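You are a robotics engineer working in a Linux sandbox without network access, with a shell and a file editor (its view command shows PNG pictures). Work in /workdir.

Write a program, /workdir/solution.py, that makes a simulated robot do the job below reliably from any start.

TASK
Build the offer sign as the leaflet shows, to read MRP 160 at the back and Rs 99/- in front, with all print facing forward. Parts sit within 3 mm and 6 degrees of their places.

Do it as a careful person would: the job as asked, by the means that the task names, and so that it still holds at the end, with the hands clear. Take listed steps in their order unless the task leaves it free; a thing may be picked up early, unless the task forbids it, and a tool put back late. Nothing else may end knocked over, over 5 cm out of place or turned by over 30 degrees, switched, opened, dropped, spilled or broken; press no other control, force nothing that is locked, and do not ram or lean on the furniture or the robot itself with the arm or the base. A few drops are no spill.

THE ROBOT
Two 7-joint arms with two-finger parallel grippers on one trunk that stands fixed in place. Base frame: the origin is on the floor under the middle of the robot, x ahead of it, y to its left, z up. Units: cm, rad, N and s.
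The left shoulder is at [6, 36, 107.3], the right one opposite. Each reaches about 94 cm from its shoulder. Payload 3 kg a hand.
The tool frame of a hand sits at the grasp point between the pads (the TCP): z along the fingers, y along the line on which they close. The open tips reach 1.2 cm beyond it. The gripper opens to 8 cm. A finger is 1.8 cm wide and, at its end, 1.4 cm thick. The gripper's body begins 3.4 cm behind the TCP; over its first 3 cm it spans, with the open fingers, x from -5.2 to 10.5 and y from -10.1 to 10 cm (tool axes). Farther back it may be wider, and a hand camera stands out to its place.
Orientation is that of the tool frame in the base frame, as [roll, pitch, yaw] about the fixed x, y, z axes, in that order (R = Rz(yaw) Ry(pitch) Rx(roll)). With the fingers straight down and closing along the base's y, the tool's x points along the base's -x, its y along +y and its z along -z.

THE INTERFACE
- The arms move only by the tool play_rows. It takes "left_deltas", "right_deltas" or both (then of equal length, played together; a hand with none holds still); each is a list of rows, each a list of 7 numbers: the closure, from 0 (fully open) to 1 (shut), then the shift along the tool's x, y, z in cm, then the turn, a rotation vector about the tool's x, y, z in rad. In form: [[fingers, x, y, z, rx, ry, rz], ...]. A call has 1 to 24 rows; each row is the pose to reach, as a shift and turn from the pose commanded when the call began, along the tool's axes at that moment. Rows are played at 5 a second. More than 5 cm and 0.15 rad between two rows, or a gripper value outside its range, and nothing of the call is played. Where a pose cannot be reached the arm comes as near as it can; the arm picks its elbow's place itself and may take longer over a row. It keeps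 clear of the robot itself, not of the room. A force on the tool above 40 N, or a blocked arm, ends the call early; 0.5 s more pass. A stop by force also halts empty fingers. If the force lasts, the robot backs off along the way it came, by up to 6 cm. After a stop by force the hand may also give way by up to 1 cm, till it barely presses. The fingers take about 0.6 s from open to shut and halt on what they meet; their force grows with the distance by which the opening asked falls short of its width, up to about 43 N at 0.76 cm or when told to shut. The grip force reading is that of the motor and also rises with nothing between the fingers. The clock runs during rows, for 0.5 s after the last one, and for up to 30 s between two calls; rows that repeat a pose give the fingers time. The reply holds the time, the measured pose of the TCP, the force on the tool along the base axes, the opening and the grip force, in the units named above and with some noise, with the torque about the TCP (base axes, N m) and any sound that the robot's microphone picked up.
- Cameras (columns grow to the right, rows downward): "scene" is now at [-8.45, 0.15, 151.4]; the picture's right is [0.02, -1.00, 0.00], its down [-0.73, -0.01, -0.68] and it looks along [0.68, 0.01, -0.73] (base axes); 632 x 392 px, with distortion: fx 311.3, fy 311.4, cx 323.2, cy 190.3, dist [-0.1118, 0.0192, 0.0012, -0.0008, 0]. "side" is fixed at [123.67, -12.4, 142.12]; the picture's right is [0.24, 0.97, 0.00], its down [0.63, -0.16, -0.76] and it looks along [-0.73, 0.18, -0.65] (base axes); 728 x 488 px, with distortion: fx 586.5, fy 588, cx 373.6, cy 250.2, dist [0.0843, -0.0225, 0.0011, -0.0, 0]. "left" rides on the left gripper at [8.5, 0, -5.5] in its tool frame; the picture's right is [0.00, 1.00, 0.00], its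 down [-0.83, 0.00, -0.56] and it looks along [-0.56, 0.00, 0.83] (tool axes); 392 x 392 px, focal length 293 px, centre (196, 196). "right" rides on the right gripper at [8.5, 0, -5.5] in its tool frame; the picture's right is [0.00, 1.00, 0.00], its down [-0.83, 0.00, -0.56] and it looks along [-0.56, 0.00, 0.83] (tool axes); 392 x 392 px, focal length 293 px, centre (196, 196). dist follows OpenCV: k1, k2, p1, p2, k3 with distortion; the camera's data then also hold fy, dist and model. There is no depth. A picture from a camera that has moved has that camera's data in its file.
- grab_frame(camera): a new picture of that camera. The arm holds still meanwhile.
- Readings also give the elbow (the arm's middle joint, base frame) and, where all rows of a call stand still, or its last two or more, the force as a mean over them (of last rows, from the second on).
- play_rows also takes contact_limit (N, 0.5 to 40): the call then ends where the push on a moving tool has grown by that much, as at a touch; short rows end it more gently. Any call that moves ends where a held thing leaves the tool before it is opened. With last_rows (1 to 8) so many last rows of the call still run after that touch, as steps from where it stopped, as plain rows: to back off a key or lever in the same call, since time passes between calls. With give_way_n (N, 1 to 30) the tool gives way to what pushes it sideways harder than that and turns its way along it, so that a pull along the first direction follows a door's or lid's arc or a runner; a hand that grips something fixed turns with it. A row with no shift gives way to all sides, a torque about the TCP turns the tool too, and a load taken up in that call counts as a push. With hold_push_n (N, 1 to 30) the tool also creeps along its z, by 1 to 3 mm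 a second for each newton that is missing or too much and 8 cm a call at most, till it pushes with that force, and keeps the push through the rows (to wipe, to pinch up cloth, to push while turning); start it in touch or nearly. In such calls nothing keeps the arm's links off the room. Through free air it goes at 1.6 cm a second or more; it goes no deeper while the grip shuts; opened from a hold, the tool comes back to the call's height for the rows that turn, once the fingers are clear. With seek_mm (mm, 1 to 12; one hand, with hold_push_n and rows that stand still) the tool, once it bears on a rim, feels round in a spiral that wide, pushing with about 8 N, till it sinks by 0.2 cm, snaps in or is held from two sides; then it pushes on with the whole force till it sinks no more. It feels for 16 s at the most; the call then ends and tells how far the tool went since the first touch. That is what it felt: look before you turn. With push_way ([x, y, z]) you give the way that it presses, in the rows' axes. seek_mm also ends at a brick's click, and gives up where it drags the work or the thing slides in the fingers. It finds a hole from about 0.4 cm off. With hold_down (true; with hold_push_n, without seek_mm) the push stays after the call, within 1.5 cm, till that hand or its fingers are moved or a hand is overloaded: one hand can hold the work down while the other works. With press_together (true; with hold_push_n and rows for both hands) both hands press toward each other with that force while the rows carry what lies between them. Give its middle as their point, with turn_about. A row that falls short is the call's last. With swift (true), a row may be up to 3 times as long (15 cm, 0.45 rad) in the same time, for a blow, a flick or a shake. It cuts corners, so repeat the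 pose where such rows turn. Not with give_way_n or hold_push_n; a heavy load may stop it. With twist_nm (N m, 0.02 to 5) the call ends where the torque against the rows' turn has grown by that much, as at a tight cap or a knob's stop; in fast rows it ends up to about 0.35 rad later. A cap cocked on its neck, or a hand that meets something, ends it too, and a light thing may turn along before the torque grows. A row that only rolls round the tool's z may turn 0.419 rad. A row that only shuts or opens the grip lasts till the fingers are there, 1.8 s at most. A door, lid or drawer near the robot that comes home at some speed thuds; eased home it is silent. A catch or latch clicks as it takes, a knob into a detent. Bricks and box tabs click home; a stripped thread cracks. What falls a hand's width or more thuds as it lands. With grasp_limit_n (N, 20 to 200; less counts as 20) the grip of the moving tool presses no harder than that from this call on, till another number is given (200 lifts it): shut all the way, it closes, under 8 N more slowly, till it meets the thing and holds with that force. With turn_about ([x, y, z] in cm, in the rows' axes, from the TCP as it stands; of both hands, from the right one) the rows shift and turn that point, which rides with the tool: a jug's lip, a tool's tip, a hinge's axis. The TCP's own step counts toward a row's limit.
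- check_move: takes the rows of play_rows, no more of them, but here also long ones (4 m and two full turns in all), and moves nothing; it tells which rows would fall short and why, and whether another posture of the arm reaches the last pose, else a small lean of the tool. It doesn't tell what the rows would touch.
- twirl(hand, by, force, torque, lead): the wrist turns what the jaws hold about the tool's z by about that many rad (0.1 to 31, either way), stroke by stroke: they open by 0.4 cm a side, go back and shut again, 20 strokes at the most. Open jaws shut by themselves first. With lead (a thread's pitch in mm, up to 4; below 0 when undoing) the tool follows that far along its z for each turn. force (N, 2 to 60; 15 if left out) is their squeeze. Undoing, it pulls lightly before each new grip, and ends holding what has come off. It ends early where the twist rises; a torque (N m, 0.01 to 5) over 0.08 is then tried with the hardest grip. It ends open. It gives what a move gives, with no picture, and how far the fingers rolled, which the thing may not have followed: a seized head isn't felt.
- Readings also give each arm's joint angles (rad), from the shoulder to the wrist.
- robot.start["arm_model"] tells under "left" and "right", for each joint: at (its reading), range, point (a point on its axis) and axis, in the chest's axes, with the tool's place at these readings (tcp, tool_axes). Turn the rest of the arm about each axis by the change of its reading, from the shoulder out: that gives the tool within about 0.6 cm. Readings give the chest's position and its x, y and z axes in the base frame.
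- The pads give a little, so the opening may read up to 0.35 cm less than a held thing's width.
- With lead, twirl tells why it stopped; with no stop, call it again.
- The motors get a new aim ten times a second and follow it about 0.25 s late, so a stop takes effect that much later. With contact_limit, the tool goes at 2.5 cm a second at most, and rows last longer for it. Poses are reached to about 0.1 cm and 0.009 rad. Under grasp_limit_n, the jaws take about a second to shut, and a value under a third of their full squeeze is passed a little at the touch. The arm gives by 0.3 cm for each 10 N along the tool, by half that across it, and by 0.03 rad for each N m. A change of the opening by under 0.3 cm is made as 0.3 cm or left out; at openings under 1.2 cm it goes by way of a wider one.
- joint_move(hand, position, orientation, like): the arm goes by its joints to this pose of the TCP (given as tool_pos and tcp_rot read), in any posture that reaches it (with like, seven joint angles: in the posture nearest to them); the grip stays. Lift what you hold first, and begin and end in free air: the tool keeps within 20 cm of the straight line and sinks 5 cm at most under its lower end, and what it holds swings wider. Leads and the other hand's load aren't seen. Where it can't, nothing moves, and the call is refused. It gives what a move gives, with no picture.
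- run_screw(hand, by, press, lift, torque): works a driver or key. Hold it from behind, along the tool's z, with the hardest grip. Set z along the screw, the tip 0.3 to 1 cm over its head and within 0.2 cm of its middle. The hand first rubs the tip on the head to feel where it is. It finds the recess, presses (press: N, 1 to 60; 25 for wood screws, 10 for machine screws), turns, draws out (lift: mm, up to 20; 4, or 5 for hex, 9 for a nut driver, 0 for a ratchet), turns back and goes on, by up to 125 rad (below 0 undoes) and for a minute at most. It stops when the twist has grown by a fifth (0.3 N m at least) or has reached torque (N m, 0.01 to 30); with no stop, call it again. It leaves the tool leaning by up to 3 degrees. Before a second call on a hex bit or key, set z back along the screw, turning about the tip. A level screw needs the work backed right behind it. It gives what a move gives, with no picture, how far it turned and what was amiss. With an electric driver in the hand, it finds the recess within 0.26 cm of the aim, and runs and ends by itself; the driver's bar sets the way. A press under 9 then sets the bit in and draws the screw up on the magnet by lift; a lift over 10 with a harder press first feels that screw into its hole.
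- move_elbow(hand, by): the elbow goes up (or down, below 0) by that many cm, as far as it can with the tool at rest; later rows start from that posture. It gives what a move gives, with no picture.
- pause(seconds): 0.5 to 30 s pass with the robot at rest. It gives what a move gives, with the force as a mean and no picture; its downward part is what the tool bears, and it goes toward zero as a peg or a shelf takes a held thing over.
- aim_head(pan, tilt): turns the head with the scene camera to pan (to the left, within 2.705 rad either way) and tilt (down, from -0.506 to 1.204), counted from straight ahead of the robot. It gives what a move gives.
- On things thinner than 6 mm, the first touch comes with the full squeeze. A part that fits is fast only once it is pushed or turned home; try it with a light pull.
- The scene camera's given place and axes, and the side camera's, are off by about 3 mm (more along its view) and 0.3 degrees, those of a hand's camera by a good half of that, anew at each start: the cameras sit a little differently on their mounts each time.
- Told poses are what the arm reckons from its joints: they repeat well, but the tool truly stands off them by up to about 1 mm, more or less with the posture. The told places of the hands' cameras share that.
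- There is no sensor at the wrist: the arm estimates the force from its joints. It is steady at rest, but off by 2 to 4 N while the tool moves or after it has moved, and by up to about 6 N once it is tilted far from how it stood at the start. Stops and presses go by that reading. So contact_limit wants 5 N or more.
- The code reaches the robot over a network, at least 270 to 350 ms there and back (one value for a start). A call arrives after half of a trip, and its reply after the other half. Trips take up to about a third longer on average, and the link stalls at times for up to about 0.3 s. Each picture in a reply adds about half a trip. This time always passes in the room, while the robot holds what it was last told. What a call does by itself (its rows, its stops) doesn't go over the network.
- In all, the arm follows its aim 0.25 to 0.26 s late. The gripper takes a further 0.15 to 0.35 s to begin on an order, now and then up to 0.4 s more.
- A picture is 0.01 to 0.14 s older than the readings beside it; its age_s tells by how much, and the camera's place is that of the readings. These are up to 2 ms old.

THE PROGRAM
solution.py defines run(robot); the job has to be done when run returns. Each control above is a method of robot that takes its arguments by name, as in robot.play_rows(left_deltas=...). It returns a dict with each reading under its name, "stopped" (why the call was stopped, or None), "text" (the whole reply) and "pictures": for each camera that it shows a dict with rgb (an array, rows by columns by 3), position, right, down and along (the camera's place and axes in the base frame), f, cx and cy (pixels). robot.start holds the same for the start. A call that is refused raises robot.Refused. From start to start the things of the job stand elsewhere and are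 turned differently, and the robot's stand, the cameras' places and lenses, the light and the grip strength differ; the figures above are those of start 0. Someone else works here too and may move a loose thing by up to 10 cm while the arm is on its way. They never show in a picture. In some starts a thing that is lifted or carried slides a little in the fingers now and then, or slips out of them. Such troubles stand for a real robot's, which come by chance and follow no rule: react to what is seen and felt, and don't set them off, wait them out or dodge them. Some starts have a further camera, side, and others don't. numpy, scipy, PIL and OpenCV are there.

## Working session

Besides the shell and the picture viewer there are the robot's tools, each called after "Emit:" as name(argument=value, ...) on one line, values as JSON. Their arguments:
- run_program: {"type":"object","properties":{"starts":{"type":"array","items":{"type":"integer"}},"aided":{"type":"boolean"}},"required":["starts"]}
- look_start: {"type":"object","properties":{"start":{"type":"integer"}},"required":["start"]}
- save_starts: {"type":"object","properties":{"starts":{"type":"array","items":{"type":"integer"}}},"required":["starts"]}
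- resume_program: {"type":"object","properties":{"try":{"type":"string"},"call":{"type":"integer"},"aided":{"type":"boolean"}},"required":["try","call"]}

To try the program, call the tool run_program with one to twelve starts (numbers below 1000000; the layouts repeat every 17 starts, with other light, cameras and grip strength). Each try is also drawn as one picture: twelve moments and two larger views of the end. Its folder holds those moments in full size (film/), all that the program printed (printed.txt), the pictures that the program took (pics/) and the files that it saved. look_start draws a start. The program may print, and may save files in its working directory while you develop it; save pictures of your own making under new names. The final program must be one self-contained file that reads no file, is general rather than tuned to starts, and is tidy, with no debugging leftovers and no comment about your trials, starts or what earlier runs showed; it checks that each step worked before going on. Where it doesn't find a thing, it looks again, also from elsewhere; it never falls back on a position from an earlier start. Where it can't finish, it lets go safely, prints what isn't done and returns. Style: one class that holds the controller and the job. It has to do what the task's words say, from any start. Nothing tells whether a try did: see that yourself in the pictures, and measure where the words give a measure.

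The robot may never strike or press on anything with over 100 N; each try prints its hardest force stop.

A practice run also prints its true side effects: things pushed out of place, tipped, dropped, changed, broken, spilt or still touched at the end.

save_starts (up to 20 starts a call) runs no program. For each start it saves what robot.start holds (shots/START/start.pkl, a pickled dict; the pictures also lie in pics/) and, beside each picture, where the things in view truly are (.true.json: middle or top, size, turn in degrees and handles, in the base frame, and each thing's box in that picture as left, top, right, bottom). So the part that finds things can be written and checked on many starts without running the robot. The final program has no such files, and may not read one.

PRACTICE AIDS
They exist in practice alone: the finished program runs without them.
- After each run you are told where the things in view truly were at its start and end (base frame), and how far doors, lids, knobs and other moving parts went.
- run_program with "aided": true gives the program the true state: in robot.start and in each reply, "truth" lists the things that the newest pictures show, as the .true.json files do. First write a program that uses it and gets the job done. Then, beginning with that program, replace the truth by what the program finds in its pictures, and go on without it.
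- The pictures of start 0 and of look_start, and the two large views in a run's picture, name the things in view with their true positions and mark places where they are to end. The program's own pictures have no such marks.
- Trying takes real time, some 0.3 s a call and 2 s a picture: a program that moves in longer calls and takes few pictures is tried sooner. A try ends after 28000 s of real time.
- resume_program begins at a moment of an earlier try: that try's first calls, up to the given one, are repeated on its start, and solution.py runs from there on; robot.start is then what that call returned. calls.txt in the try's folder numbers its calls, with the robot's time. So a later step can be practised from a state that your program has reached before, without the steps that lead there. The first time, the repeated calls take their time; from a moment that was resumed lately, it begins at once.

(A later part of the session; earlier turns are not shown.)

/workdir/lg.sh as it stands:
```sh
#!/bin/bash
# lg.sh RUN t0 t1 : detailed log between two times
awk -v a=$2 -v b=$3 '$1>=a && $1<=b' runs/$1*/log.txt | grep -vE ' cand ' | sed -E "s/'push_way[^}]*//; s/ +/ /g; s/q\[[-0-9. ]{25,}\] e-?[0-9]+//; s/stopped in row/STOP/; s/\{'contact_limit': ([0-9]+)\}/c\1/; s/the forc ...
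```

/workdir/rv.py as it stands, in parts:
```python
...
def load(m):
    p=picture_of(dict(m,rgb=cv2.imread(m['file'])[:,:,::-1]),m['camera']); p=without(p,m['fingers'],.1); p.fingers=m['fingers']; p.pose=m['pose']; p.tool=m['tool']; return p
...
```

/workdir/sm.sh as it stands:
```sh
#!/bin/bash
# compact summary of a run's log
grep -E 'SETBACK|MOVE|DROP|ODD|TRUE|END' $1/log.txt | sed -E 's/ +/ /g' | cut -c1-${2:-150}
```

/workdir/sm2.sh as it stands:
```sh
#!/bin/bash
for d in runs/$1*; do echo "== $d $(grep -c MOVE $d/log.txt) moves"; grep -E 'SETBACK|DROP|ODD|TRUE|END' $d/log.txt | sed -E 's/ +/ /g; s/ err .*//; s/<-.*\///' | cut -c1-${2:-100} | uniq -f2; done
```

Emit:
run_program(starts=[103,105,107,109,111], aided=true)

```text
start 103: the program ran to its end; ended at 720 s after 416 calls; force stops 0; side effects: none; picture: runs/030_start103/film.png
truly, at the start (base frame, cm): sign base middle [50.2, 6.0, 76.9], turned -107.0 degrees; red word block middle [68.4, -4.6, 76.3], turned 8.0 degrees; white one block middle [62.4, -2.6, 76.3], turned -42.0 degrees; white six block middle [76.2, -15.7, 76.3], turned 146.0 degrees; white zero block middle [63.5, -9.1, 76.3], turned -80.0 degrees; green word block middle [54.1, -13.4, 76.3], turned -28.0 degrees; yellow nine block middle [43.2, -11.4, 76.3], turned -132.0 degrees; yellow nine block middle [32.4, -12.4, 76.3], turned 73.0 degrees; yellow stroke block middle [41.0, -16.9, 76.3], turned -19.0 degrees; sign post middle [64.4, 15.0, 79.3], turned -82.0 degrees; sign post middle [69.2, 15.6, 79.3], turned -82.0 degrees; sign header middle [34.6, 9.6, 77.1], turned 65.0 degrees; sign leaflet middle [52.9, 34.6, 87.3], turned 10.0 degrees; post holder middle [66.8, 15.3, 75.5], turned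 98.0 degrees; yellow five block middle [67.5, 3.5, 76.3], turned -2.0 degrees; white eight block middle [38.2, -3.5, 76.3], turned -4.0 degrees
truly, at the end (base frame, cm): sign base middle [50.2, 6.0, 76.9], turned -107.0 degrees; red word block middle [52.6, 12.2, 80.9], turned -108.0 degrees; white one block middle [51.3, 8.0, 80.9], turned -108.0 degrees; white six block middle [50.0, 3.8, 80.9], turned -107.0 degrees; white zero block middle [48.6, -0.4, 80.9], turned -108.0 degrees; green word block middle [48.3, 13.6, 77.1], turned -107.0 degrees; yellow nine block middle [45.6, 5.1, 77.1], turned -107.0 degrees; yellow nine block middle [46.9, 9.4, 77.1], turned -107.0 degrees; yellow stroke block middle [44.3, 1.0, 77.1], turned -108.0 degrees; sign post middle [52.1, -1.9, 81.5], turned 88.0 degrees; sign post middle [56.3, 11.4, 81.5], turned 121.0 degrees; sign header middle [54.2, 4.8, 87.6], turned -107.0 degrees; sign leaflet middle [52.9, 34.6, 87.3], turned 10.0 degrees
Setback: the yellow block /- is not where it should be.
The sign is built.

start 105: the program ran to its end; ended at 2834 s after 1440 calls; force stops 0; side effects: sign block9 was pushed out of place; picture: runs/030_start105/film.png
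truly, at the start (base frame, cm): sign base middle [61.4, 10.6, 76.9], turned -2.0 degrees; red word block middle [62.9, -7.6, 76.3], turned -163.0 degrees; white one block middle [54.9, -3.5, 76.3], turned -71.0 degrees; white six block middle [62.8, 20.6, 76.3], turned 127.0 degrees; white zero block middle [83.1, -10.1, 76.3], turned 151.0 degrees; green word block middle [42.0, -2.7, 76.3], turned 80.0 degrees; yellow nine block middle [73.0, -10.3, 76.3], turned -95.0 degrees; yellow nine block middle [59.8, -1.9, 76.3], turned -155.0 degrees; yellow stroke block middle [68.3, -4.3, 76.3], turned -150.0 degrees; sign post middle [75.4, 16.9, 79.3], turned -103.0 degrees; sign post middle [80.1, 15.8, 79.3], turned -103.0 degrees; sign header middle [43.0, 13.4, 77.1], turned -56.0 degrees; sign leaflet middle [66.0, 38.0, 87.3], turned -2.0 degrees; white eight block middle [48.2, 1.5, 76.3], turned -4.0 degrees; yellow five block middle [77.5, 8.5, 76.3], turned -2.0 degrees; post holder middle [77.8, 16.4, 75.5], turned 77.0 degrees
truly, at the end (base frame, cm): sign base middle [61.4, 10.6, 76.9], turned -2.0 degrees; red word block middle [45.7, 2.0, 74.9], turned -114.0 degrees; white one block middle [54.9, -3.5, 76.3], turned -71.0 degrees; white six block middle [62.8, 20.6, 76.3], turned 127.0 degrees; white zero block middle [83.1, -10.1, 76.3], turned 151.0 degrees; green word block middle [41.7, -3.1, 76.3], turned 78.0 degrees; yellow nine block middle [73.0, -10.3, 76.3], turned -95.0 degrees; yellow nine block middle [59.8, -1.9, 76.3], turned -155.0 degrees; yellow stroke block middle [68.3, -4.3, 76.3], turned -150.0 degrees; sign post middle [75.4, 16.9, 79.3], turned -103.0 degrees; sign post middle [80.1, 15.8, 79.3], turned -103.0 degrees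; sign header middle [43.0, 13.4, 77.1], turned -55.0 degrees; sign leaflet middle [66.0, 38.0, 87.3], turned -2.0 degrees
Setback: the base is not where it should be.
Setback: the part slipped out of the fingers.
Setback: the red block MRP is not where it should be.
Setback: the red block MRP is not where it should be.
Setback: the red block MRP is not where it should be.
Setback: the red block MRP is not where it should be.
Setback: the red block MRP is not where it should be.
Setback: the red block MRP is not where it should be.
Setback: the red block MRP is not where it should be.
Setback: the red block MRP is not where it should be.
Setback: the red block MRP is not where it should be.
Setback: the red block MRP is not where it should be.
Setback: the red block MRP is not where it should be.
Setback: the red block MRP is not where it should be.
Setback: the red block MRP is not where it should be.
Setback: the red block MRP is not where it should be.
Setback: the red block MRP is not where it should be.
Setback: the red block MRP is not where it should be.
Setback: the red block MRP is not where it should be.
Setback: the red block MRP is not where it should be.
Setback: the red block MRP is not where it should be.
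Setback: the red block MRP is not where it should be.
Setback: the red block MRP is not where it should be.
Setback: the red block MRP is not where it should be.
Setback: the red block MRP is not where it should be.
Setback: the red block MRP is not where it should be.
Setback: the red block MRP is not where it should be.
Setback: the red block MRP is not where it should be.
Setback: the red block MRP is not where it should be.
Setback: the red block MRP is not where it should be.
Not in place: red block MRP, white block 1, white block 6, white block 0, green block Rs, yellow block 9, yellow block 9, yellow block /-, post, post, header.

start 107: the program ran to its end; ended at 1528 s after 796 calls; force stops 0; side effects: none; picture: runs/030_start107/film.png
truly, at the start (base frame, cm): sign base middle [62.5, 5.9, 76.9], turned -5.0 degrees; red word block middle [50.3, -6.6, 76.3], turned -102.0 degrees; white one block middle [43.8, 9.8, 76.3], turned 11.0 degrees; white six block middle [72.2, -9.9, 76.3], turned -59.0 degrees; white zero block middle [41.1, -6.5, 76.3], turned 75.0 degrees; green word block middle [72.7, -4.0, 76.3], turned 1.0 degrees; yellow nine block middle [75.9, 3.4, 76.3], turned -73.0 degrees; yellow nine block middle [60.2, -8.2, 76.3], turned 102.0 degrees; yellow stroke block middle [82.8, 4.5, 76.3], turned -92.0 degrees; sign post middle [74.0, 16.9, 79.3], turned -93.0 degrees; sign post middle [78.8, 16.6, 79.3], turned -93.0 degrees; sign header middle [52.7, 17.4, 77.1], turned -5.0 degrees; sign leaflet middle [67.2, 31.6, 87.3], turned 0.0 degrees; white eight block middle [48.2, 1.5, 76.3], turned -4.0 degrees; post holder middle [76.4, 16.8, 75.5], turned 87.0 degrees
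truly, at the end (base frame, cm): sign base middle [62.1, 5.7, 76.9], turned -6.0 degrees; red word block middle [55.6, 6.9, 80.9], turned -6.0 degrees; white one block middle [60.0, 6.5, 80.9], turned -6.0 degrees; white six block middle [64.4, 6.0, 80.9], turned -6.0 degrees; white zero block middle [68.7, 5.6, 80.9], turned -6.0 degrees; green word block middle [55.2, 2.4, 77.1], turned -6.0 degrees; yellow nine block middle [63.9, 1.4, 77.1], turned -6.0 degrees; yellow nine block middle [59.5, 1.9, 77.1], turned -6.0 degrees; yellow stroke block middle [68.3, 1.0, 77.1], turned -6.0 degrees; sign post middle [69.5, 9.3, 81.5], turned -126.0 degrees; sign post middle [55.6, 10.7, 81.5], turned -171.0 degrees; sign header middle [62.6, 10.1, 87.6], turned -6.0 degrees; sign leaflet middle [67.2, 31.6, 87.3], turned 0.0 degrees
Setback: the part slipped out of the fingers.
Setback: the fingers missed the red block MRP.
Setback: the part slipped out of the fingers.
Setback: the part slipped out of the fingers.
Setback: the white block 1 is not where it should be.
The sign is built.

start 109: the program ran to its end; ended at 1028 s after 572 calls; force stops 0; side effects: none; picture: runs/030_start109/film.png
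truly, at the start (base frame, cm): sign base middle [62.2, 2.6, 76.9], turned -1.0 degrees; red word block middle [46.8, -9.1, 76.3], turned 45.0 degrees; white one block middle [45.9, 1.9, 76.3], turned -57.0 degrees; white six block middle [82.6, 3.2, 76.3], turned 95.0 degrees; white zero block middle [42.5, 7.7, 76.3], turned 17.0 degrees; green word block middle [56.6, -16.0, 76.3], turned 128.0 degrees; yellow nine block middle [68.4, -6.9, 76.3], turned 164.0 degrees; yellow nine block middle [66.8, -15.6, 76.3], turned -77.0 degrees; yellow stroke block middle [58.0, -10.2, 76.3], turned 5.0 degrees; sign post middle [76.1, 11.4, 79.3], turned -101.0 degrees; sign post middle [80.9, 10.4, 79.3], turned -101.0 degrees; sign header middle [48.7, 15.4, 77.1], turned 8.0 degrees; white eight block middle [48.2, -3.5, 76.3], turned -4.0 degrees; sign leaflet middle [67.3, 30.6, 87.3], turned 0.0 degrees
truly, at the end (base frame, cm): sign base middle [62.2, 2.6, 76.9], turned -1.0 degrees; red word block middle [55.6, 3.1, 80.9], turned -1.0 degrees; white one block middle [60.1, 3.1, 80.9], turned -1.0 degrees; white six block middle [64.4, 3.0, 80.9], turned -1.0 degrees; white zero block middle [68.8, 3.0, 80.9], turned -1.0 degrees; green word block middle [55.6, -1.4, 77.1], turned -1.0 degrees; yellow nine block middle [64.3, -1.5, 77.1], turned -1.0 degrees; yellow nine block middle [60.0, -1.5, 77.1], turned -1.0 degrees; yellow stroke block middle [68.8, -1.6, 77.1], turned -1.0 degrees; sign post middle [55.3, 6.9, 81.5], turned -167.0 degrees; sign post middle [69.2, 6.8, 81.5], turned -74.0 degrees; sign header middle [62.2, 6.9, 87.6], turned 0.0 degrees; sign leaflet middle [67.3, 30.6, 87.3], turned 0.0 degrees
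Setback: the base is not where it should be.
Setback: the part slipped out of the fingers.
Setback: the part slipped out of the fingers.
The sign is built.

start 111: the program ran to its end; ended at 1283 s after 694 calls; force stops 0; side effects: none; picture: runs/030_start111/film.png
truly, at the start (base frame, cm): sign base middle [52.8, 2.1, 76.9], turned 0.0 degrees; red word block middle [71.4, -2.1, 76.3], turned 44.0 degrees; white one block middle [31.7, -7.3, 76.3], turned -179.0 degrees; white six block middle [74.4, 26.0, 76.3], turned 6.0 degrees; white zero block middle [37.8, -13.8, 76.3], turned -148.0 degrees; green word block middle [58.2, -7.4, 76.3], turned -165.0 degrees; yellow nine block middle [66.5, -1.3, 76.3], turned 50.0 degrees; yellow nine block middle [29.2, -15.4, 76.3], turned -86.0 degrees; yellow stroke block middle [38.1, -9.2, 76.3], turned 22.0 degrees; sign post middle [60.4, 13.1, 79.3], turned -95.0 degrees; sign post middle [65.2, 12.6, 79.3], turned -95.0 degrees; sign header middle [41.3, 12.0, 77.1], turned 6.0 degrees; sign leaflet middle [49.2, 32.8, 87.3], turned 2.0 degrees; white eight block middle [38.2, -3.5, 76.3], turned -4.0 degrees; yellow five block middle [67.5, 3.5, 76.3], turned -2.0 degrees; post holder middle [62.8, 12.8, 75.5], turned 85.0 degrees
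truly, at the end (base frame, cm): sign base middle [52.8, 2.1, 76.9], turned 0.0 degrees; red word block middle [46.2, 2.6, 80.9], turned 1.0 degrees; white one block middle [50.6, 2.6, 80.9], turned 0.0 degrees; white six block middle [55.0, 2.6, 80.9], turned 0.0 degrees; white zero block middle [59.4, 2.6, 80.9], turned 0.0 degrees; green word block middle [46.2, -2.0, 77.1], turned 0.0 degrees; yellow nine block middle [55.0, -2.0, 77.1], turned 0.0 degrees; yellow nine block middle [50.6, -2.0, 77.1], turned -1.0 degrees; yellow stroke block middle [59.4, -2.0, 77.1], turned 0.0 degrees; sign post middle [45.8, 6.4, 81.5], turned -45.0 degrees; sign post middle [59.8, 6.4, 81.5], turned -135.0 degrees; sign header middle [52.8, 6.4, 87.6], turned 0.0 degrees; sign leaflet middle [49.2, 32.8, 87.3], turned 2.0 degrees
Setback: the part slipped out of the fingers.
Setback: the part slipped out of the fingers.
Setback: the white block 1 is not to be seen.
Setback: the white block 1 is not to be seen.
Setback: the part slipped out of the fingers.
The sign is built.
```

```bash
cd /workdir && ./sm.sh runs/030_start105 130 | head -24; ./sm2.sh 030_start107; ./sm2.sh 030_start111
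```

```text
 97.0 DROP moved base None [0.1 -4.1 0.0]
 97.0 MOVE MRP left to slot w1.8/1.8 cost 0.7 lean 0->0
 105.1 SETBACK the base is not where it should be <- pick/confirm/pose_in
 170.6 MOVE MRP right to slot w1.8/1.8 cost 0.7 lean 0->0
 202.1 DROP MRP [56.0 8.6 84.2]
 206.1 SETBACK the part slipped out of the fingers <- put/set_opening
 265.0 ODD block red MRP [45.6 2.0 74.9] up[-0.00 -1.00 -0.00] err [-0.11 -0.02 0.02] 
 265.0 MOVE MRP left to table [51.0 -9.0 74.9] w4.6/4.6 cost 23.0 lean 0->0
 295.3 SETBACK the red block MRP is not where it should be <- pick/confirm
 360.8 ODD block red MRP [45.6 2.0 74.9] up[-0.00 -1.00 -0.00] err [-0.09 -0.03 0.02] 
 360.8 MOVE MRP left to table [51.0 -9.0 74.9] w4.6/4.6 cost 25.0 lean 0->0
 386.6 SETBACK the red block MRP is not where it should be <- pick/confirm
 450.3 ODD block red MRP [45.6 2.0 74.9] up[-0.00 -1.00 -0.00] err [-0.09 -0.02 0.01] 
 450.3 MOVE MRP left to table [51.0 -9.0 74.9] w4.6/4.6 cost 27.0 lean 0->0
 475.5 SETBACK the red block MRP is not where it should be <- pick/confirm
 538.1 ODD block red MRP [45.6 2.0 74.9] up[-0.00 -1.00 -0.00] err [-0.09 -0.02 0.02] 
 538.1 MOVE MRP left to table [51.0 -9.0 74.9] w4.6/4.6 cost 29.0 lean 0->0
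 565.2 SETBACK the red block MRP is not where it should be <- pick/confirm
 629.8 ODD block red MRP [45.6 2.0 74.9] up[-0.00 -1.00 -0.00] err [-0.08 -0.01 0.02] 
 629.8 MOVE MRP left to table [51.0 -9.0 74.9] w4.6/4.6 cost 31.0 lean 0->0
 655.2 SETBACK the red block MRP is not where it should be <- pick/confirm
 723.0 ODD block red MRP [45.6 2.0 74.9] up[-0.00 -1.00 -0.00] err [-0.10 -0.02 0.02] 
 723.0 MOVE MRP left to table [51.0 -9.0 74.9] w4.6/4.6 cost 33.0 lean 0->0
 751.5 SETBACK the red block MRP is not where it should be <- pick/confirm
== runs/030_start107 23 moves
 90.1 DROP moved base None [-3.3 2.4 0.0]
 114.7 DROP MRP [51.5 2.0 83.8]
 118.5 SETBACK the part slipped out of the fingers set_opening
 201.0 ODD block red MRP [49.3 4.4 75.3] up[1.00 0.00 0.00]
 240.5 SETBACK the fingers missed the red block MRP <- pick
 351.3 ODD block red None [49.9 4.0 75.3] up[-1.00 -0.00 -0.00]
 391.5 DROP None [61.2 -4.7 85.5]
 395.2 SETBACK the part slipped out of the fingers set_opening
 461.2 ODD block red None [60.6 -3.6 74.8] up[0.00 1.00 -0.00]
 703.1 SETBACK the part slipped out of the fingers travel
 786.2 ODD block white 1 [50.9 13.0 75.3] up[1.00 0.00 -0.00]
 811.3 SETBACK the white block 1 is not where it should be confirm
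 882.2 ODD block white 1 [50.9 13.0 75.3] up[1.00 0.00 -0.00]
1527.7 END
== runs/030_start111 18 moves
 153.9 DROP MRP [60.2 0.0 86.5]
 157.6 SETBACK the part slipped out of the fingers set_opening
 220.1 ODD block red MRP [54.1 -9.8 74.8] up[-0.00 -1.00 -0.00]
 220.1 ODD block green Rs [59.5 -11.9 74.8] up[-0.00 -1.00 -0.00]
 309.7 DROP 1 [36.3 -5.0 89.6]
 313.4 SETBACK the part slipped out of the fingers set_opening
 380.3 ODD block green Rs [59.5 -11.8 74.8] up[-0.00 -1.00 -0.00]
 380.3 TRUE white one block [38.3, -19.7, 74.9] 90
 380.3 SETBACK the white block 1 is not to be seen <- next_move
 457.5 ODD block green Rs [59.5 -11.8 74.8] up[0.00 -1.00 -0.00]
 457.5 TRUE white one block [38.3, -19.7, 74.9] 90
 457.5 SETBACK the white block 1 is not to be seen <- next_move
 536.2 ODD block green Rs [59.5 -11.9 74.8] up[-0.00 -1.00 -0.00]
 536.2 ODD block white 1 [38.3 -19.7 74.8] up[0.00 -1.00 0.00]
 620.7 SETBACK the part slipped out of the fingers travel
 687.4 ODD block green Rs [59.5 -11.8 74.8] up[0.00 -1.00 -0.00]
 687.4 ODD block white 1 [47.3 -9.2 75.3] up[-1.00 -0.00 0.00]
1282.7 END
```

```bash
cd /workdir && ./lg.sh 030_start105 265.1 299 170; awk '$1==265.0' runs/030_start105/log.txt | grep -E "block|header" | grep -v cand | cut -c1-100 | head -14;  python - <<'E'
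import pickle
M=pickle.load(open('/workdir/runs/030_start105/meta.pkl','rb'))
last=None
for i,m in enumerate(M):
    for t in m['truth'] or []:
        if 'eight' in t['name']:
            k=tuple(round(x*2) for x in t['centre'])
            if k!=last: print(i,m['t'],t['centre'],t['tilt'],t['yaw']); last=k
E
```

```text
 284.8 l 0 elbow [71.53 10.02 102.23] o8.00 g0 F[0 1 0]  
 287.5 l 9 [57.76 5.78 93.48] o5.90 g0 F[1 1 -1]  
 289.9 l 8 [45.54 1.96 85.78] o5.90 g0 F[1 0 -0]  
 292.3 l 1 c10 [45.60 1.94 81.83] o5.90 g0 F[0 1 1]  
 292.3 pic 41
 292.3 confirm MRP q[1.00] moved [0.03 -0.01 -0.00][-0.0 0.0 0.3] err [-0.08 -0.03 0.02] yaw 0.6 tilt 90.0/90
 295.3 l 5 c8 [45.59 1.98 77.82] o5.90 g0 F[1 1 0]  
 295.3 pic 42
 295.3 confirm MRP q[0.00] moved [0.00 0.00 0.00][0.0 0.0 0.0] err [-0.08 -0.03 0.02] yaw 0.6 tilt 90.0/90
 295.3 SETBACK the red block MRP is not where it should be <- pick/confirm
 297.7 l 3 [45.58 1.98 77.81] o6.70 g0 F[0 0 0]  
 265.0     header green BLEACH [42.9 13.4 77.1] err [-0.07 0.01 0.01] yaw -0.4 tilt 0.2/0
 265.0     block green Rs [41.6 -3.0 76.3] err [-0.07 0.06 0.01] yaw -0.1 tilt 0.1/0
 265.0     block white 6 [62.8 20.6 76.3] err [-0.01 -0.04 0.04] yaw -0.6 tilt 0.0/0
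 265.0     block white 1 [54.9 -3.5 76.3] err [-0.01 -0.00 0.00] yaw 0.3 tilt 0.1/0
 265.0     block white 0 [83.1 -10.1 76.3] err [-0.04 0.02 0.02] yaw 0.4 tilt 0.0/0
 265.0     block yellow /- [68.3 -4.3 76.3] err [-0.02 0.00 0.01] yaw 0.5 tilt 0.1/0
 265.0     block yellow 9 [59.8 -1.9 76.3] err [-0.00 -0.01 0.01] yaw -0.0 tilt 0.1/0
 265.0     block yellow 5 [77.5 8.5 76.3] err [-0.05 -0.03 0.04] yaw -0.4 tilt 0.1/0
 265.0     block yellow 9 [72.9 -10.3 76.3] err [-0.07 0.03 -0.02] yaw 0.3 tilt 0.1/0
 265.0     block white 8 [42.1 -0.3 76.4] err [-0.03 -0.08 0.05] yaw -0.3 tilt 0.0/0
 265.0     block red MRP [45.6 2.0 74.9] err [-0.11 -0.02 0.02] yaw 0.3 tilt 90.0/90
 265.0 ODD block red MRP [45.6 2.0 74.9] up[-0.00 -1.00 -0.00] err [-0.11 -0.02 0.02] 
1 12.8 [48.2, 1.5, 76.3] 0 -4.0
30 212.1 [42.1, -0.2, 76.3] 0 83.0
```

```bash
cd /workdir && ./lg.sh 030_start107 201.1 241 170 | tail -16;  ./lg.sh 030_start107 800 812 170 | tail -7; python rv.py 030_start105 41 42 && cp v/a.png v/b.png
```

```text
 212.4 r 5 [48.15 3.23 86.20] o7.51 g0 F[0 3 -1]  
 214.8 r 1 c10 [48.11 3.18 82.26] o7.51 g0 F[2 2 -2]  
 214.8 pic 29
 214.8 base q[0.96] moved [0.04 -0.01 0.02][-0.0 -0.0 -0.1] err [0.03 -0.00 -0.13] yaw -0.4 tilt 0.0/0
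 214.8 confirm MRP q[0.96] moved [-0.02 -0.01 -0.00][0.0 0.0 0.2] err [0.00 -0.03 -0.12] yaw -49.4 tilt 90.0/90
 217.9 r 5 c8 [48.11 3.19 78.25] o7.51 g0 F[-2 4 -1]  
 217.9 pic 30
 217.9 confirm MRP q[0.87] moved [0.02 0.01 -0.03][0.0 -0.0 -0.1] err [0.02 -0.03 -0.16] yaw -55.6 tilt 90.0/90
 220.1 r 3 c8 [48.14 3.27 76.17] o7.51 g0 F[1 2 -0]  
 220.1 pic 31
 220.1 confirm MRP q[0.84] moved [0.00 0.00 0.00][0.0 0.0 -0.1] err [0.03 -0.03 -0.16] yaw -52.0 tilt 90.0/90
 240.5 r 3 [48.15 3.16 76.21] o3.59 g31 F[2 2 -1]  
 240.5 SETBACK the fingers missed the red block MRP <- pick
 809.0 l 5 c8 [50.95 12.96 78.63] o6.56 g0 F[-1 0 1]  
 809.0 pic 105
 809.0 confirm 1 q[1.00] moved [-0.00 -0.01 0.00][0.0 0.0 0.0] err [-0.02 0.00 -0.12] yaw -98.9 tilt 90.0/90
 811.3 l 2 c8 [50.94 12.98 76.68] o6.56 g0 F[0 -1 1]  
 811.3 pic 106
 811.3 confirm 1 q[0.00] moved [0.00 0.00 0.00][0.0 0.0 0.0] err [-0.02 0.00 -0.12] yaw -98.9 tilt 90.0/90
 811.3 SETBACK the white block 1 is not where it should be <- pick/confirm
```

View /workdir/v/b.png

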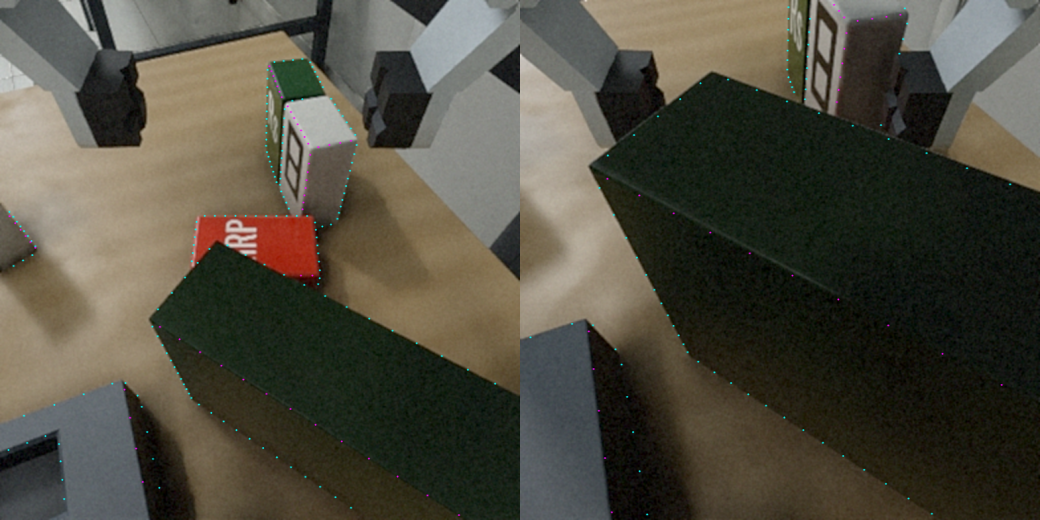

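```bash
cd /workdir && wc -l src/*.py && cat src/g_hand.py
```

```text
    97 src/a_geom.py
   130 src/b_shapes.py
   569 src/c_vision.py
   194 src/d_arm.py
   518 src/e_job.py
   232 src/f_plan.py
   269 src/g_hand.py
   131 src/z_dev.py
  2140 total
    # Handling

    def confirm(self, part, earlier=()):
        """Look at a part, which has to be about where it was thought to be, and fit its pose; returns the pictures."""
        seen, others, pictures = altered(part), self.boxes_but(part), [*earlier, self.look(self.hand)]
        if not earlier:
            self.pose_in(pictures[-1], self.base)
        quality = align(seen, pictures[-1:], others, leeway(part))
        if quality < (0.4 if part.kind == "post" else 0.5):
            trace("confirm", seen, quality, part.pose)
            raise RuntimeError(f"the {name_of(part)} is not where it should be")
        if earlier:
            align(seen, pictures, others, np.maximum(leeway(part), (0, 0, 0.15, 0, 0, 0)))
        trace("confirm", seen, quality, part.pose)
        part.pose = seen.pose
        return pictures

    def finger_room(self, pose, width, part):
        """The widest useful opening that the neighbours leave at this pose."""
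        gap = swept_gaps(pose[None], finger_boxes(width), self.boxes_but(part))[0]
        return min(width + float(np.clip(2 * (gap - 0.4), 0.5, 1.4)), 8.0)

    def pick(self, move):
        """Take hold of a part and lift it clear; returns the hold as it turned out."""
        hand, part = move.hand, move.part
        opening = self.finger_room(part.pose @ move.approach, move.room, part)
        back = way_back(part, part.pose @ move.approach)
        self.travel(hand, shifted(part.pose @ move.approach, HOVER * back), opening)
        pictures = self.confirm(part)
        self.line(hand, shifted(part.pose @ move.approach, 2.0 * back), 1.0, contact_limit=8)
        pictures = self.confirm(part, pictures)
        goal = part.pose @ move.approach
        if swept_gaps(goal[None], finger_boxes(opening), [self.table_box()])[0] < 0.5:
            self.touch(hand, shifted(goal, -0.6 * UP), 0.3, 6)
            self.rise(hand, 0.15)
        else:
            self.line(hand, goal, 1.0, contact_limit=8)
        found = inverse(self.confirm(part, pictures)[-1].tool) @ part.pose
        square, width = between_pads(part, found)
        if move.room > width + 0.1:
            self.narrow(hand, width + 0.6)
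        self.set_opening(hand, 0.0)
        if not width - 0.45 < self.opening(hand) < min(move.room, width + 1.0) + 0.3:
            raise RuntimeError(f"the fingers missed the {name_of(part)}")
        self.held = SimpleNamespace(part=part, pose=square, grasped=square, width=self.opening(hand), stuck=False)
        self.rise(hand, 3.5 if part.kind == "post" and part.pose[2, 2] > 0.7 else 1.3)
        cocked = [blend(found, square, share) for share in (0.0, 0.5)] if self.opening(hand) > width + 0.05 else []
        shoved = [shifted(square, (x, 0, z)) for x, z in ((0, 0), (-0.5, 0), (0.5, 0), (-1, 0), (1, 0), (0, 0.5), (0, 1))]
        self.measure_hold([(square, (0.1, 0.12, 0.08, 0.015, 0.02, 0.015), 0.0)]
                          + [(pose, (0.15, 0.15, 0.15, 0.07, 0.05, 0.07), 0.3) for pose in cocked]
                          + [(pose, (0.2, 0.15, 0.25, 0.02, 0.08, 0.02), 1.0) for pose in shoved])
        self.held.grasped = self.held.pose
        return self.hold()

    def hold(self):
        """The present grasp, as the plans take it."""
        return SimpleNamespace(part=self.held.part, hand=self.hand, grasp=inverse(self.held.pose),
                               width=self.held.width + 0.1, slot=None, cost=0.0)

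    def measure_hold(self, guesses):
        """Look at the held part and fit its pose in the hand from guesses of (pose, spread, doubt).

        A doubted guess has to explain clearly more of the outline than the others."""
        picture, held = self.look(self.hand), self.held
        tool, others, fits = picture.tool, self.boxes_but(held.part), []
        for pose, spread, doubt in guesses:
            seen = altered(held.part, pose=tool @ pose)
            quality = align(seen, [picture], others, spread, tool)
            merit = quality - doubt * (0.1 + 3 / (in_sight(seen, [picture], others) + 1))
            if merit > (0.65 if doubt else 0.45) and point_gaps(carry(tool, 0.35 * UP), boxes_of([seen]))[0] < 0.8:
                fits.append((merit, inverse(tool) @ seen.pose, quality))
                if merit > 0.88:
                    break
        before = held.pose
        held.pose = max(fits + [(-np.inf, held.pose, 0)], key=lambda fit: fit[0])[1]
        trace("hold", altered(held.part, pose=tool @ held.pose), [fit[2] for fit in fits], tool @ before)
        return picture

    def check_hold(self, doubt=1.0):
        """See whether the held part has slid down or swung in the fingers; returns the picture."""
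        held, down = self.held, unit(-self.tool(self.hand)[2, :3] * (1, 0, 1))
        guesses = [(pose, (0.04, 0.015, 0.05, 0.002, 0.008, 0.002), 0.0) for pose in (held.pose, held.grasped)]
        guesses += [(between_pads(held.part, held.pose)[0], (0.1, 0.1, 0.1, 0.015, 0.02, 0.015), 0.7 * doubt)]
        for slide, swing in itertools.product((0.0, 0.45, 0.9, 1.35), (0.0, -0.09, 0.09, -0.18, 0.18)):
            pose = frame(turn=(0, swing, 0)) @ shifted(held.grasped, slide * down)
            spread = (0.06, 0.03, 0.2, 0.005, 0.04 if swing else 0.015, 0.005)
            guesses.append((pose, spread, doubt * (0.6 + 0.4 * slide + 3 * abs(swing))))
        return self.measure_hold(guesses)

    def insert(self, move):
        """Steer the held part over its place by sight and lower it in as far as the hand has room."""
        hand, slot = move.hand, move.slot
        place = inverse(slot.owner.pose) @ move.goal
        for attempt in range(4):
            for _ in range(2):
                picture = self.check_hold(0.6 if attempt else 1.0)
                home = self.pose_in(picture, slot.owner, slot.pose[:3, 3]) @ place @ inverse(self.held.pose)
                self.line(hand, shifted(home, (slot.depth + 0.5) * UP), 1.0, contact_limit=10)
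            shorts = np.arange(-0.1, slot.depth - 0.3, 0.1)
            poses = np.array([shifted(move.goal, short * UP) for short in shorts]) @ inverse(self.held.pose)
            clear = swept_gaps(poses, HAND_BOXES + finger_boxes(self.held.width), self.boxes_but(move.part)) > 0.1
            if not clear.any():
                raise RuntimeError(f"no room for the hand at the place of the {name_of(slot)}")
            goal = shifted(home, shorts[clear.argmax()] * UP)
            if self.touch(hand, goal, 0.3, 10) > 0.3 and (slot.kind != "post" or attempt > 1):
                trace("blocked", self.tool(hand)[:3, 3] - home[:3, 3])
                self.play(hand, [self.aims[hand]] * 3, hold_push_n=8, seek_mm=3, push_way=(-home[2, :3]).tolist())
            trace("inserted", self.tool(hand)[:3, 3] - home[:3, 3], shorts[clear.argmax()])
            if self.tool(hand)[2, 3] < max(goal[2, 3] + 0.3, home[2, 3] + slot.depth / 2):
                return
            self.rise(hand, home[2, 3] + slot.depth + 1.0 - self.aims[hand][2, 3])
        raise RuntimeError(f"the {name_of(slot)} does not go in")

    def lower(self, move):
        """Lower the held part till it bears on the table, or as far as the hand's body has room."""
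        self.check_hold()
        goal = move.goal @ inverse(self.held.pose)
        self.line(move.hand, shifted(goal, 1.0 * UP), 1.0, contact_limit=10)
        room = swept_gaps(goal[None], HAND_BOXES, [self.table_box()])[0]
        self.touch(move.hand, shifted(goal, max(-0.3, 0.2 - room) * UP), 0.3, 7)

    def release(self, hand):
        """Open the fingers and draw the hand straight up."""
        part, self.held = self.held and self.held.part, None
        self.set_opening(hand, self.finger_room(self.tool(hand), self.opening(hand), part))
        self.rise(hand, min(HOVER, self.table + 25 - self.tool(hand)[2, 3]))

    def put(self, move):
        """Bring the held part to the goal of the move, let go and see that it stands there."""
        hand, part, slot = move.hand, move.part, move.slot
        self.travel(hand, over_goal(move) @ inverse(self.held.pose))
        if slot is None:
            self.lower(move)
            part.pose = move.goal
            self.release(hand)
            self.confirm(part)
            return
        self.insert(move)
        slot.part, part.pose = part, home_of(slot)
        self.release(hand)
        picture = self.look(hand)
        owner = self.pose_in(picture, slot.owner, slot.pose[:3, 3])
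        if in_sight(part, [picture], self.boxes_but(part)) > 15 and not self.sits(slot, part, [picture], owner):
            raise RuntimeError(f"the {name_of(slot)} does not sit in its place")
        if slot.owner is self.base:
            self.move_base(owner)

    def slide(self, move):
        """Slide a lying part along, with the shut finger tips on it or behind it."""
        hand, part = move.hand, move.part
        self.travel(hand, shifted(part.pose @ move.approach, HOVER * UP), SHUT)
        self.confirm(part)
        self.line(hand, shifted(part.pose @ move.approach, 1.2 * UP), 1.0, contact_limit=8)
        self.touch(hand, shifted(part.pose @ move.approach, -0.6 * move.bearing * UP), 0.2, 6)
        self.line(hand, shifted(self.aims[hand], -0.15 * move.bearing * UP))
        self.touch(hand, shifted(self.aims[hand], move.goal[:3, 3] - part.pose[:3, 3]), 0.4, 15)
        self.rise(hand, HOVER)
        part.pose = move.goal
        self.confirm(part)

    def carry_out(self, move):
        """Make a move; if the part lies otherwise in the fingers than planned, choose its goal anew."""
        trace("move", move)
        self.moves += 1
        if not move.slot and move.part.pose[2, 2] < 0.9:
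            move.part.left += (move.part.pose,)
        self.shifted.add(name_of(move.part))
        if move.grasp is None:
            self.slide(move)
            return
        self.failed.append((move.hand, move.part.pose @ move.approach))
        hold = self.pick(move)
        distance, angle = apart(hold.grasp, move.grasp)
        if not self.workable(altered(move, grasp=hold.grasp)) or distance > 0.5 or angle > 0.08:
            move = move.slot and self.best_move([hold], move.slot) or self.aside([hold])
            if move is None:
                raise RuntimeError(f"the {name_of(hold.part)} lies badly in the fingers")
            trace("move", move)
        self.put(move)
        self.failed.pop()
        if move.part.colour and not move.part.label:
            move.part.evidence = 0 * move.part.evidence
            self.read_closely()

    def free_hand(self):
        """After a setback: set down what the hand holds, and draw the hand back."""
        if self.held:
            move = None if self.held.stuck else self.aside([self.hold()])
            self.held.stuck = True
            if move:
                self.put(move)
            else:
                self.let_go()
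        elif self.hand:
            self.release(self.hand)

    def let_go(self):
        """Lower what the hand holds straight down till it bears on something, and let go of it."""
        here = self.aims[self.hand]
        self.touch(self.hand, shifted(here, (self.table + 1 - here[2, 3]) * UP), 1.0, 7)
        self.release(self.hand)

    # The job

    def assemble(self):
        for _ in self.slots:
            move = self.early_move()
            if move is None:
                break
            self.carry_out(move)
        for slot in self.slots:
            for _ in range(8):
                if not slot.part:
                    self.carry_out(self.next_move(slot))
            if not slot.part:
                raise RuntimeError(f"the {name_of(slot)} does not get to its place")

    def restore_spares(self):
        """Put what was moved aside or knocked over, and is no part of the sign, back where it stood."""
        for item in self.spares():
            for _ in range(4):
                stand, boxes = self.stands.get(name_of(item)), self.boxes_but(item)
                if item.pose[2, 2] > 0.9 and (stand is None or max(np.divide(apart(item.pose, stand), (3, 0.3))) < 1):
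                    break
                holds = self.holds(item, boxes) or self.holds(item, boxes, SKEWED)
                goals = [shifted(stand, shift) for shift in (0 * UP, *(2 * spokes(8)))] if stand is not None else []
                goals = [goal for goal in goals if swept_gaps(goal[None], item.shape.boxes, boxes)[0] > 0.3]
                move = self.first_workable(self.pair(holds, goals[:1], boxes, 0.2, 40) or self.pair(holds, goals, boxes, 0.2, 40))
                move = move or item.pose[2, 2] < 0.9 and (self.aside(holds) or self.sliding_out(item))
                if not move:
                    print(f"The {name_of(item)} cannot be put back.")
                    break
                self.carry_out(move)

    def work(self):
        """Work till a look from all sides finds nothing left to do. After a setback look anew, from other places."""
        idle = 0
        for offset in OFFSETS * 6:
            moves = self.moves
            try:
                self.free_hand()
                self.survey(offset)
                self.assemble()
                self.restore_spares()
                if self.moves == moves:
                    return
            except (RuntimeError, self.robot.Refused) as setback:
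                print(f"Setback: {setback}.")
                trace("setback", setback)
            idle = idle + 1 if self.moves == moves else 0
            if idle > len(OFFSETS):
                return

    def build(self):
        """Do the job, bring the hands clear and tell how it stands."""
        self.work()
        try:
            if self.held:
                self.let_go()
            if self.hand:
                self.travel(self.hand, PARKS[self.hand], 8.0)
        except (RuntimeError, self.robot.Refused) as setback:
            print(f"The arm is not back at rest: {setback}.")
        missing = [name_of(slot) for slot in self.slots if not slot.part]
        print(f"Not in place: {', '.join(missing)}." if missing else "The sign is built.")


def run(robot):
    SignBuilder(robot).build()
```

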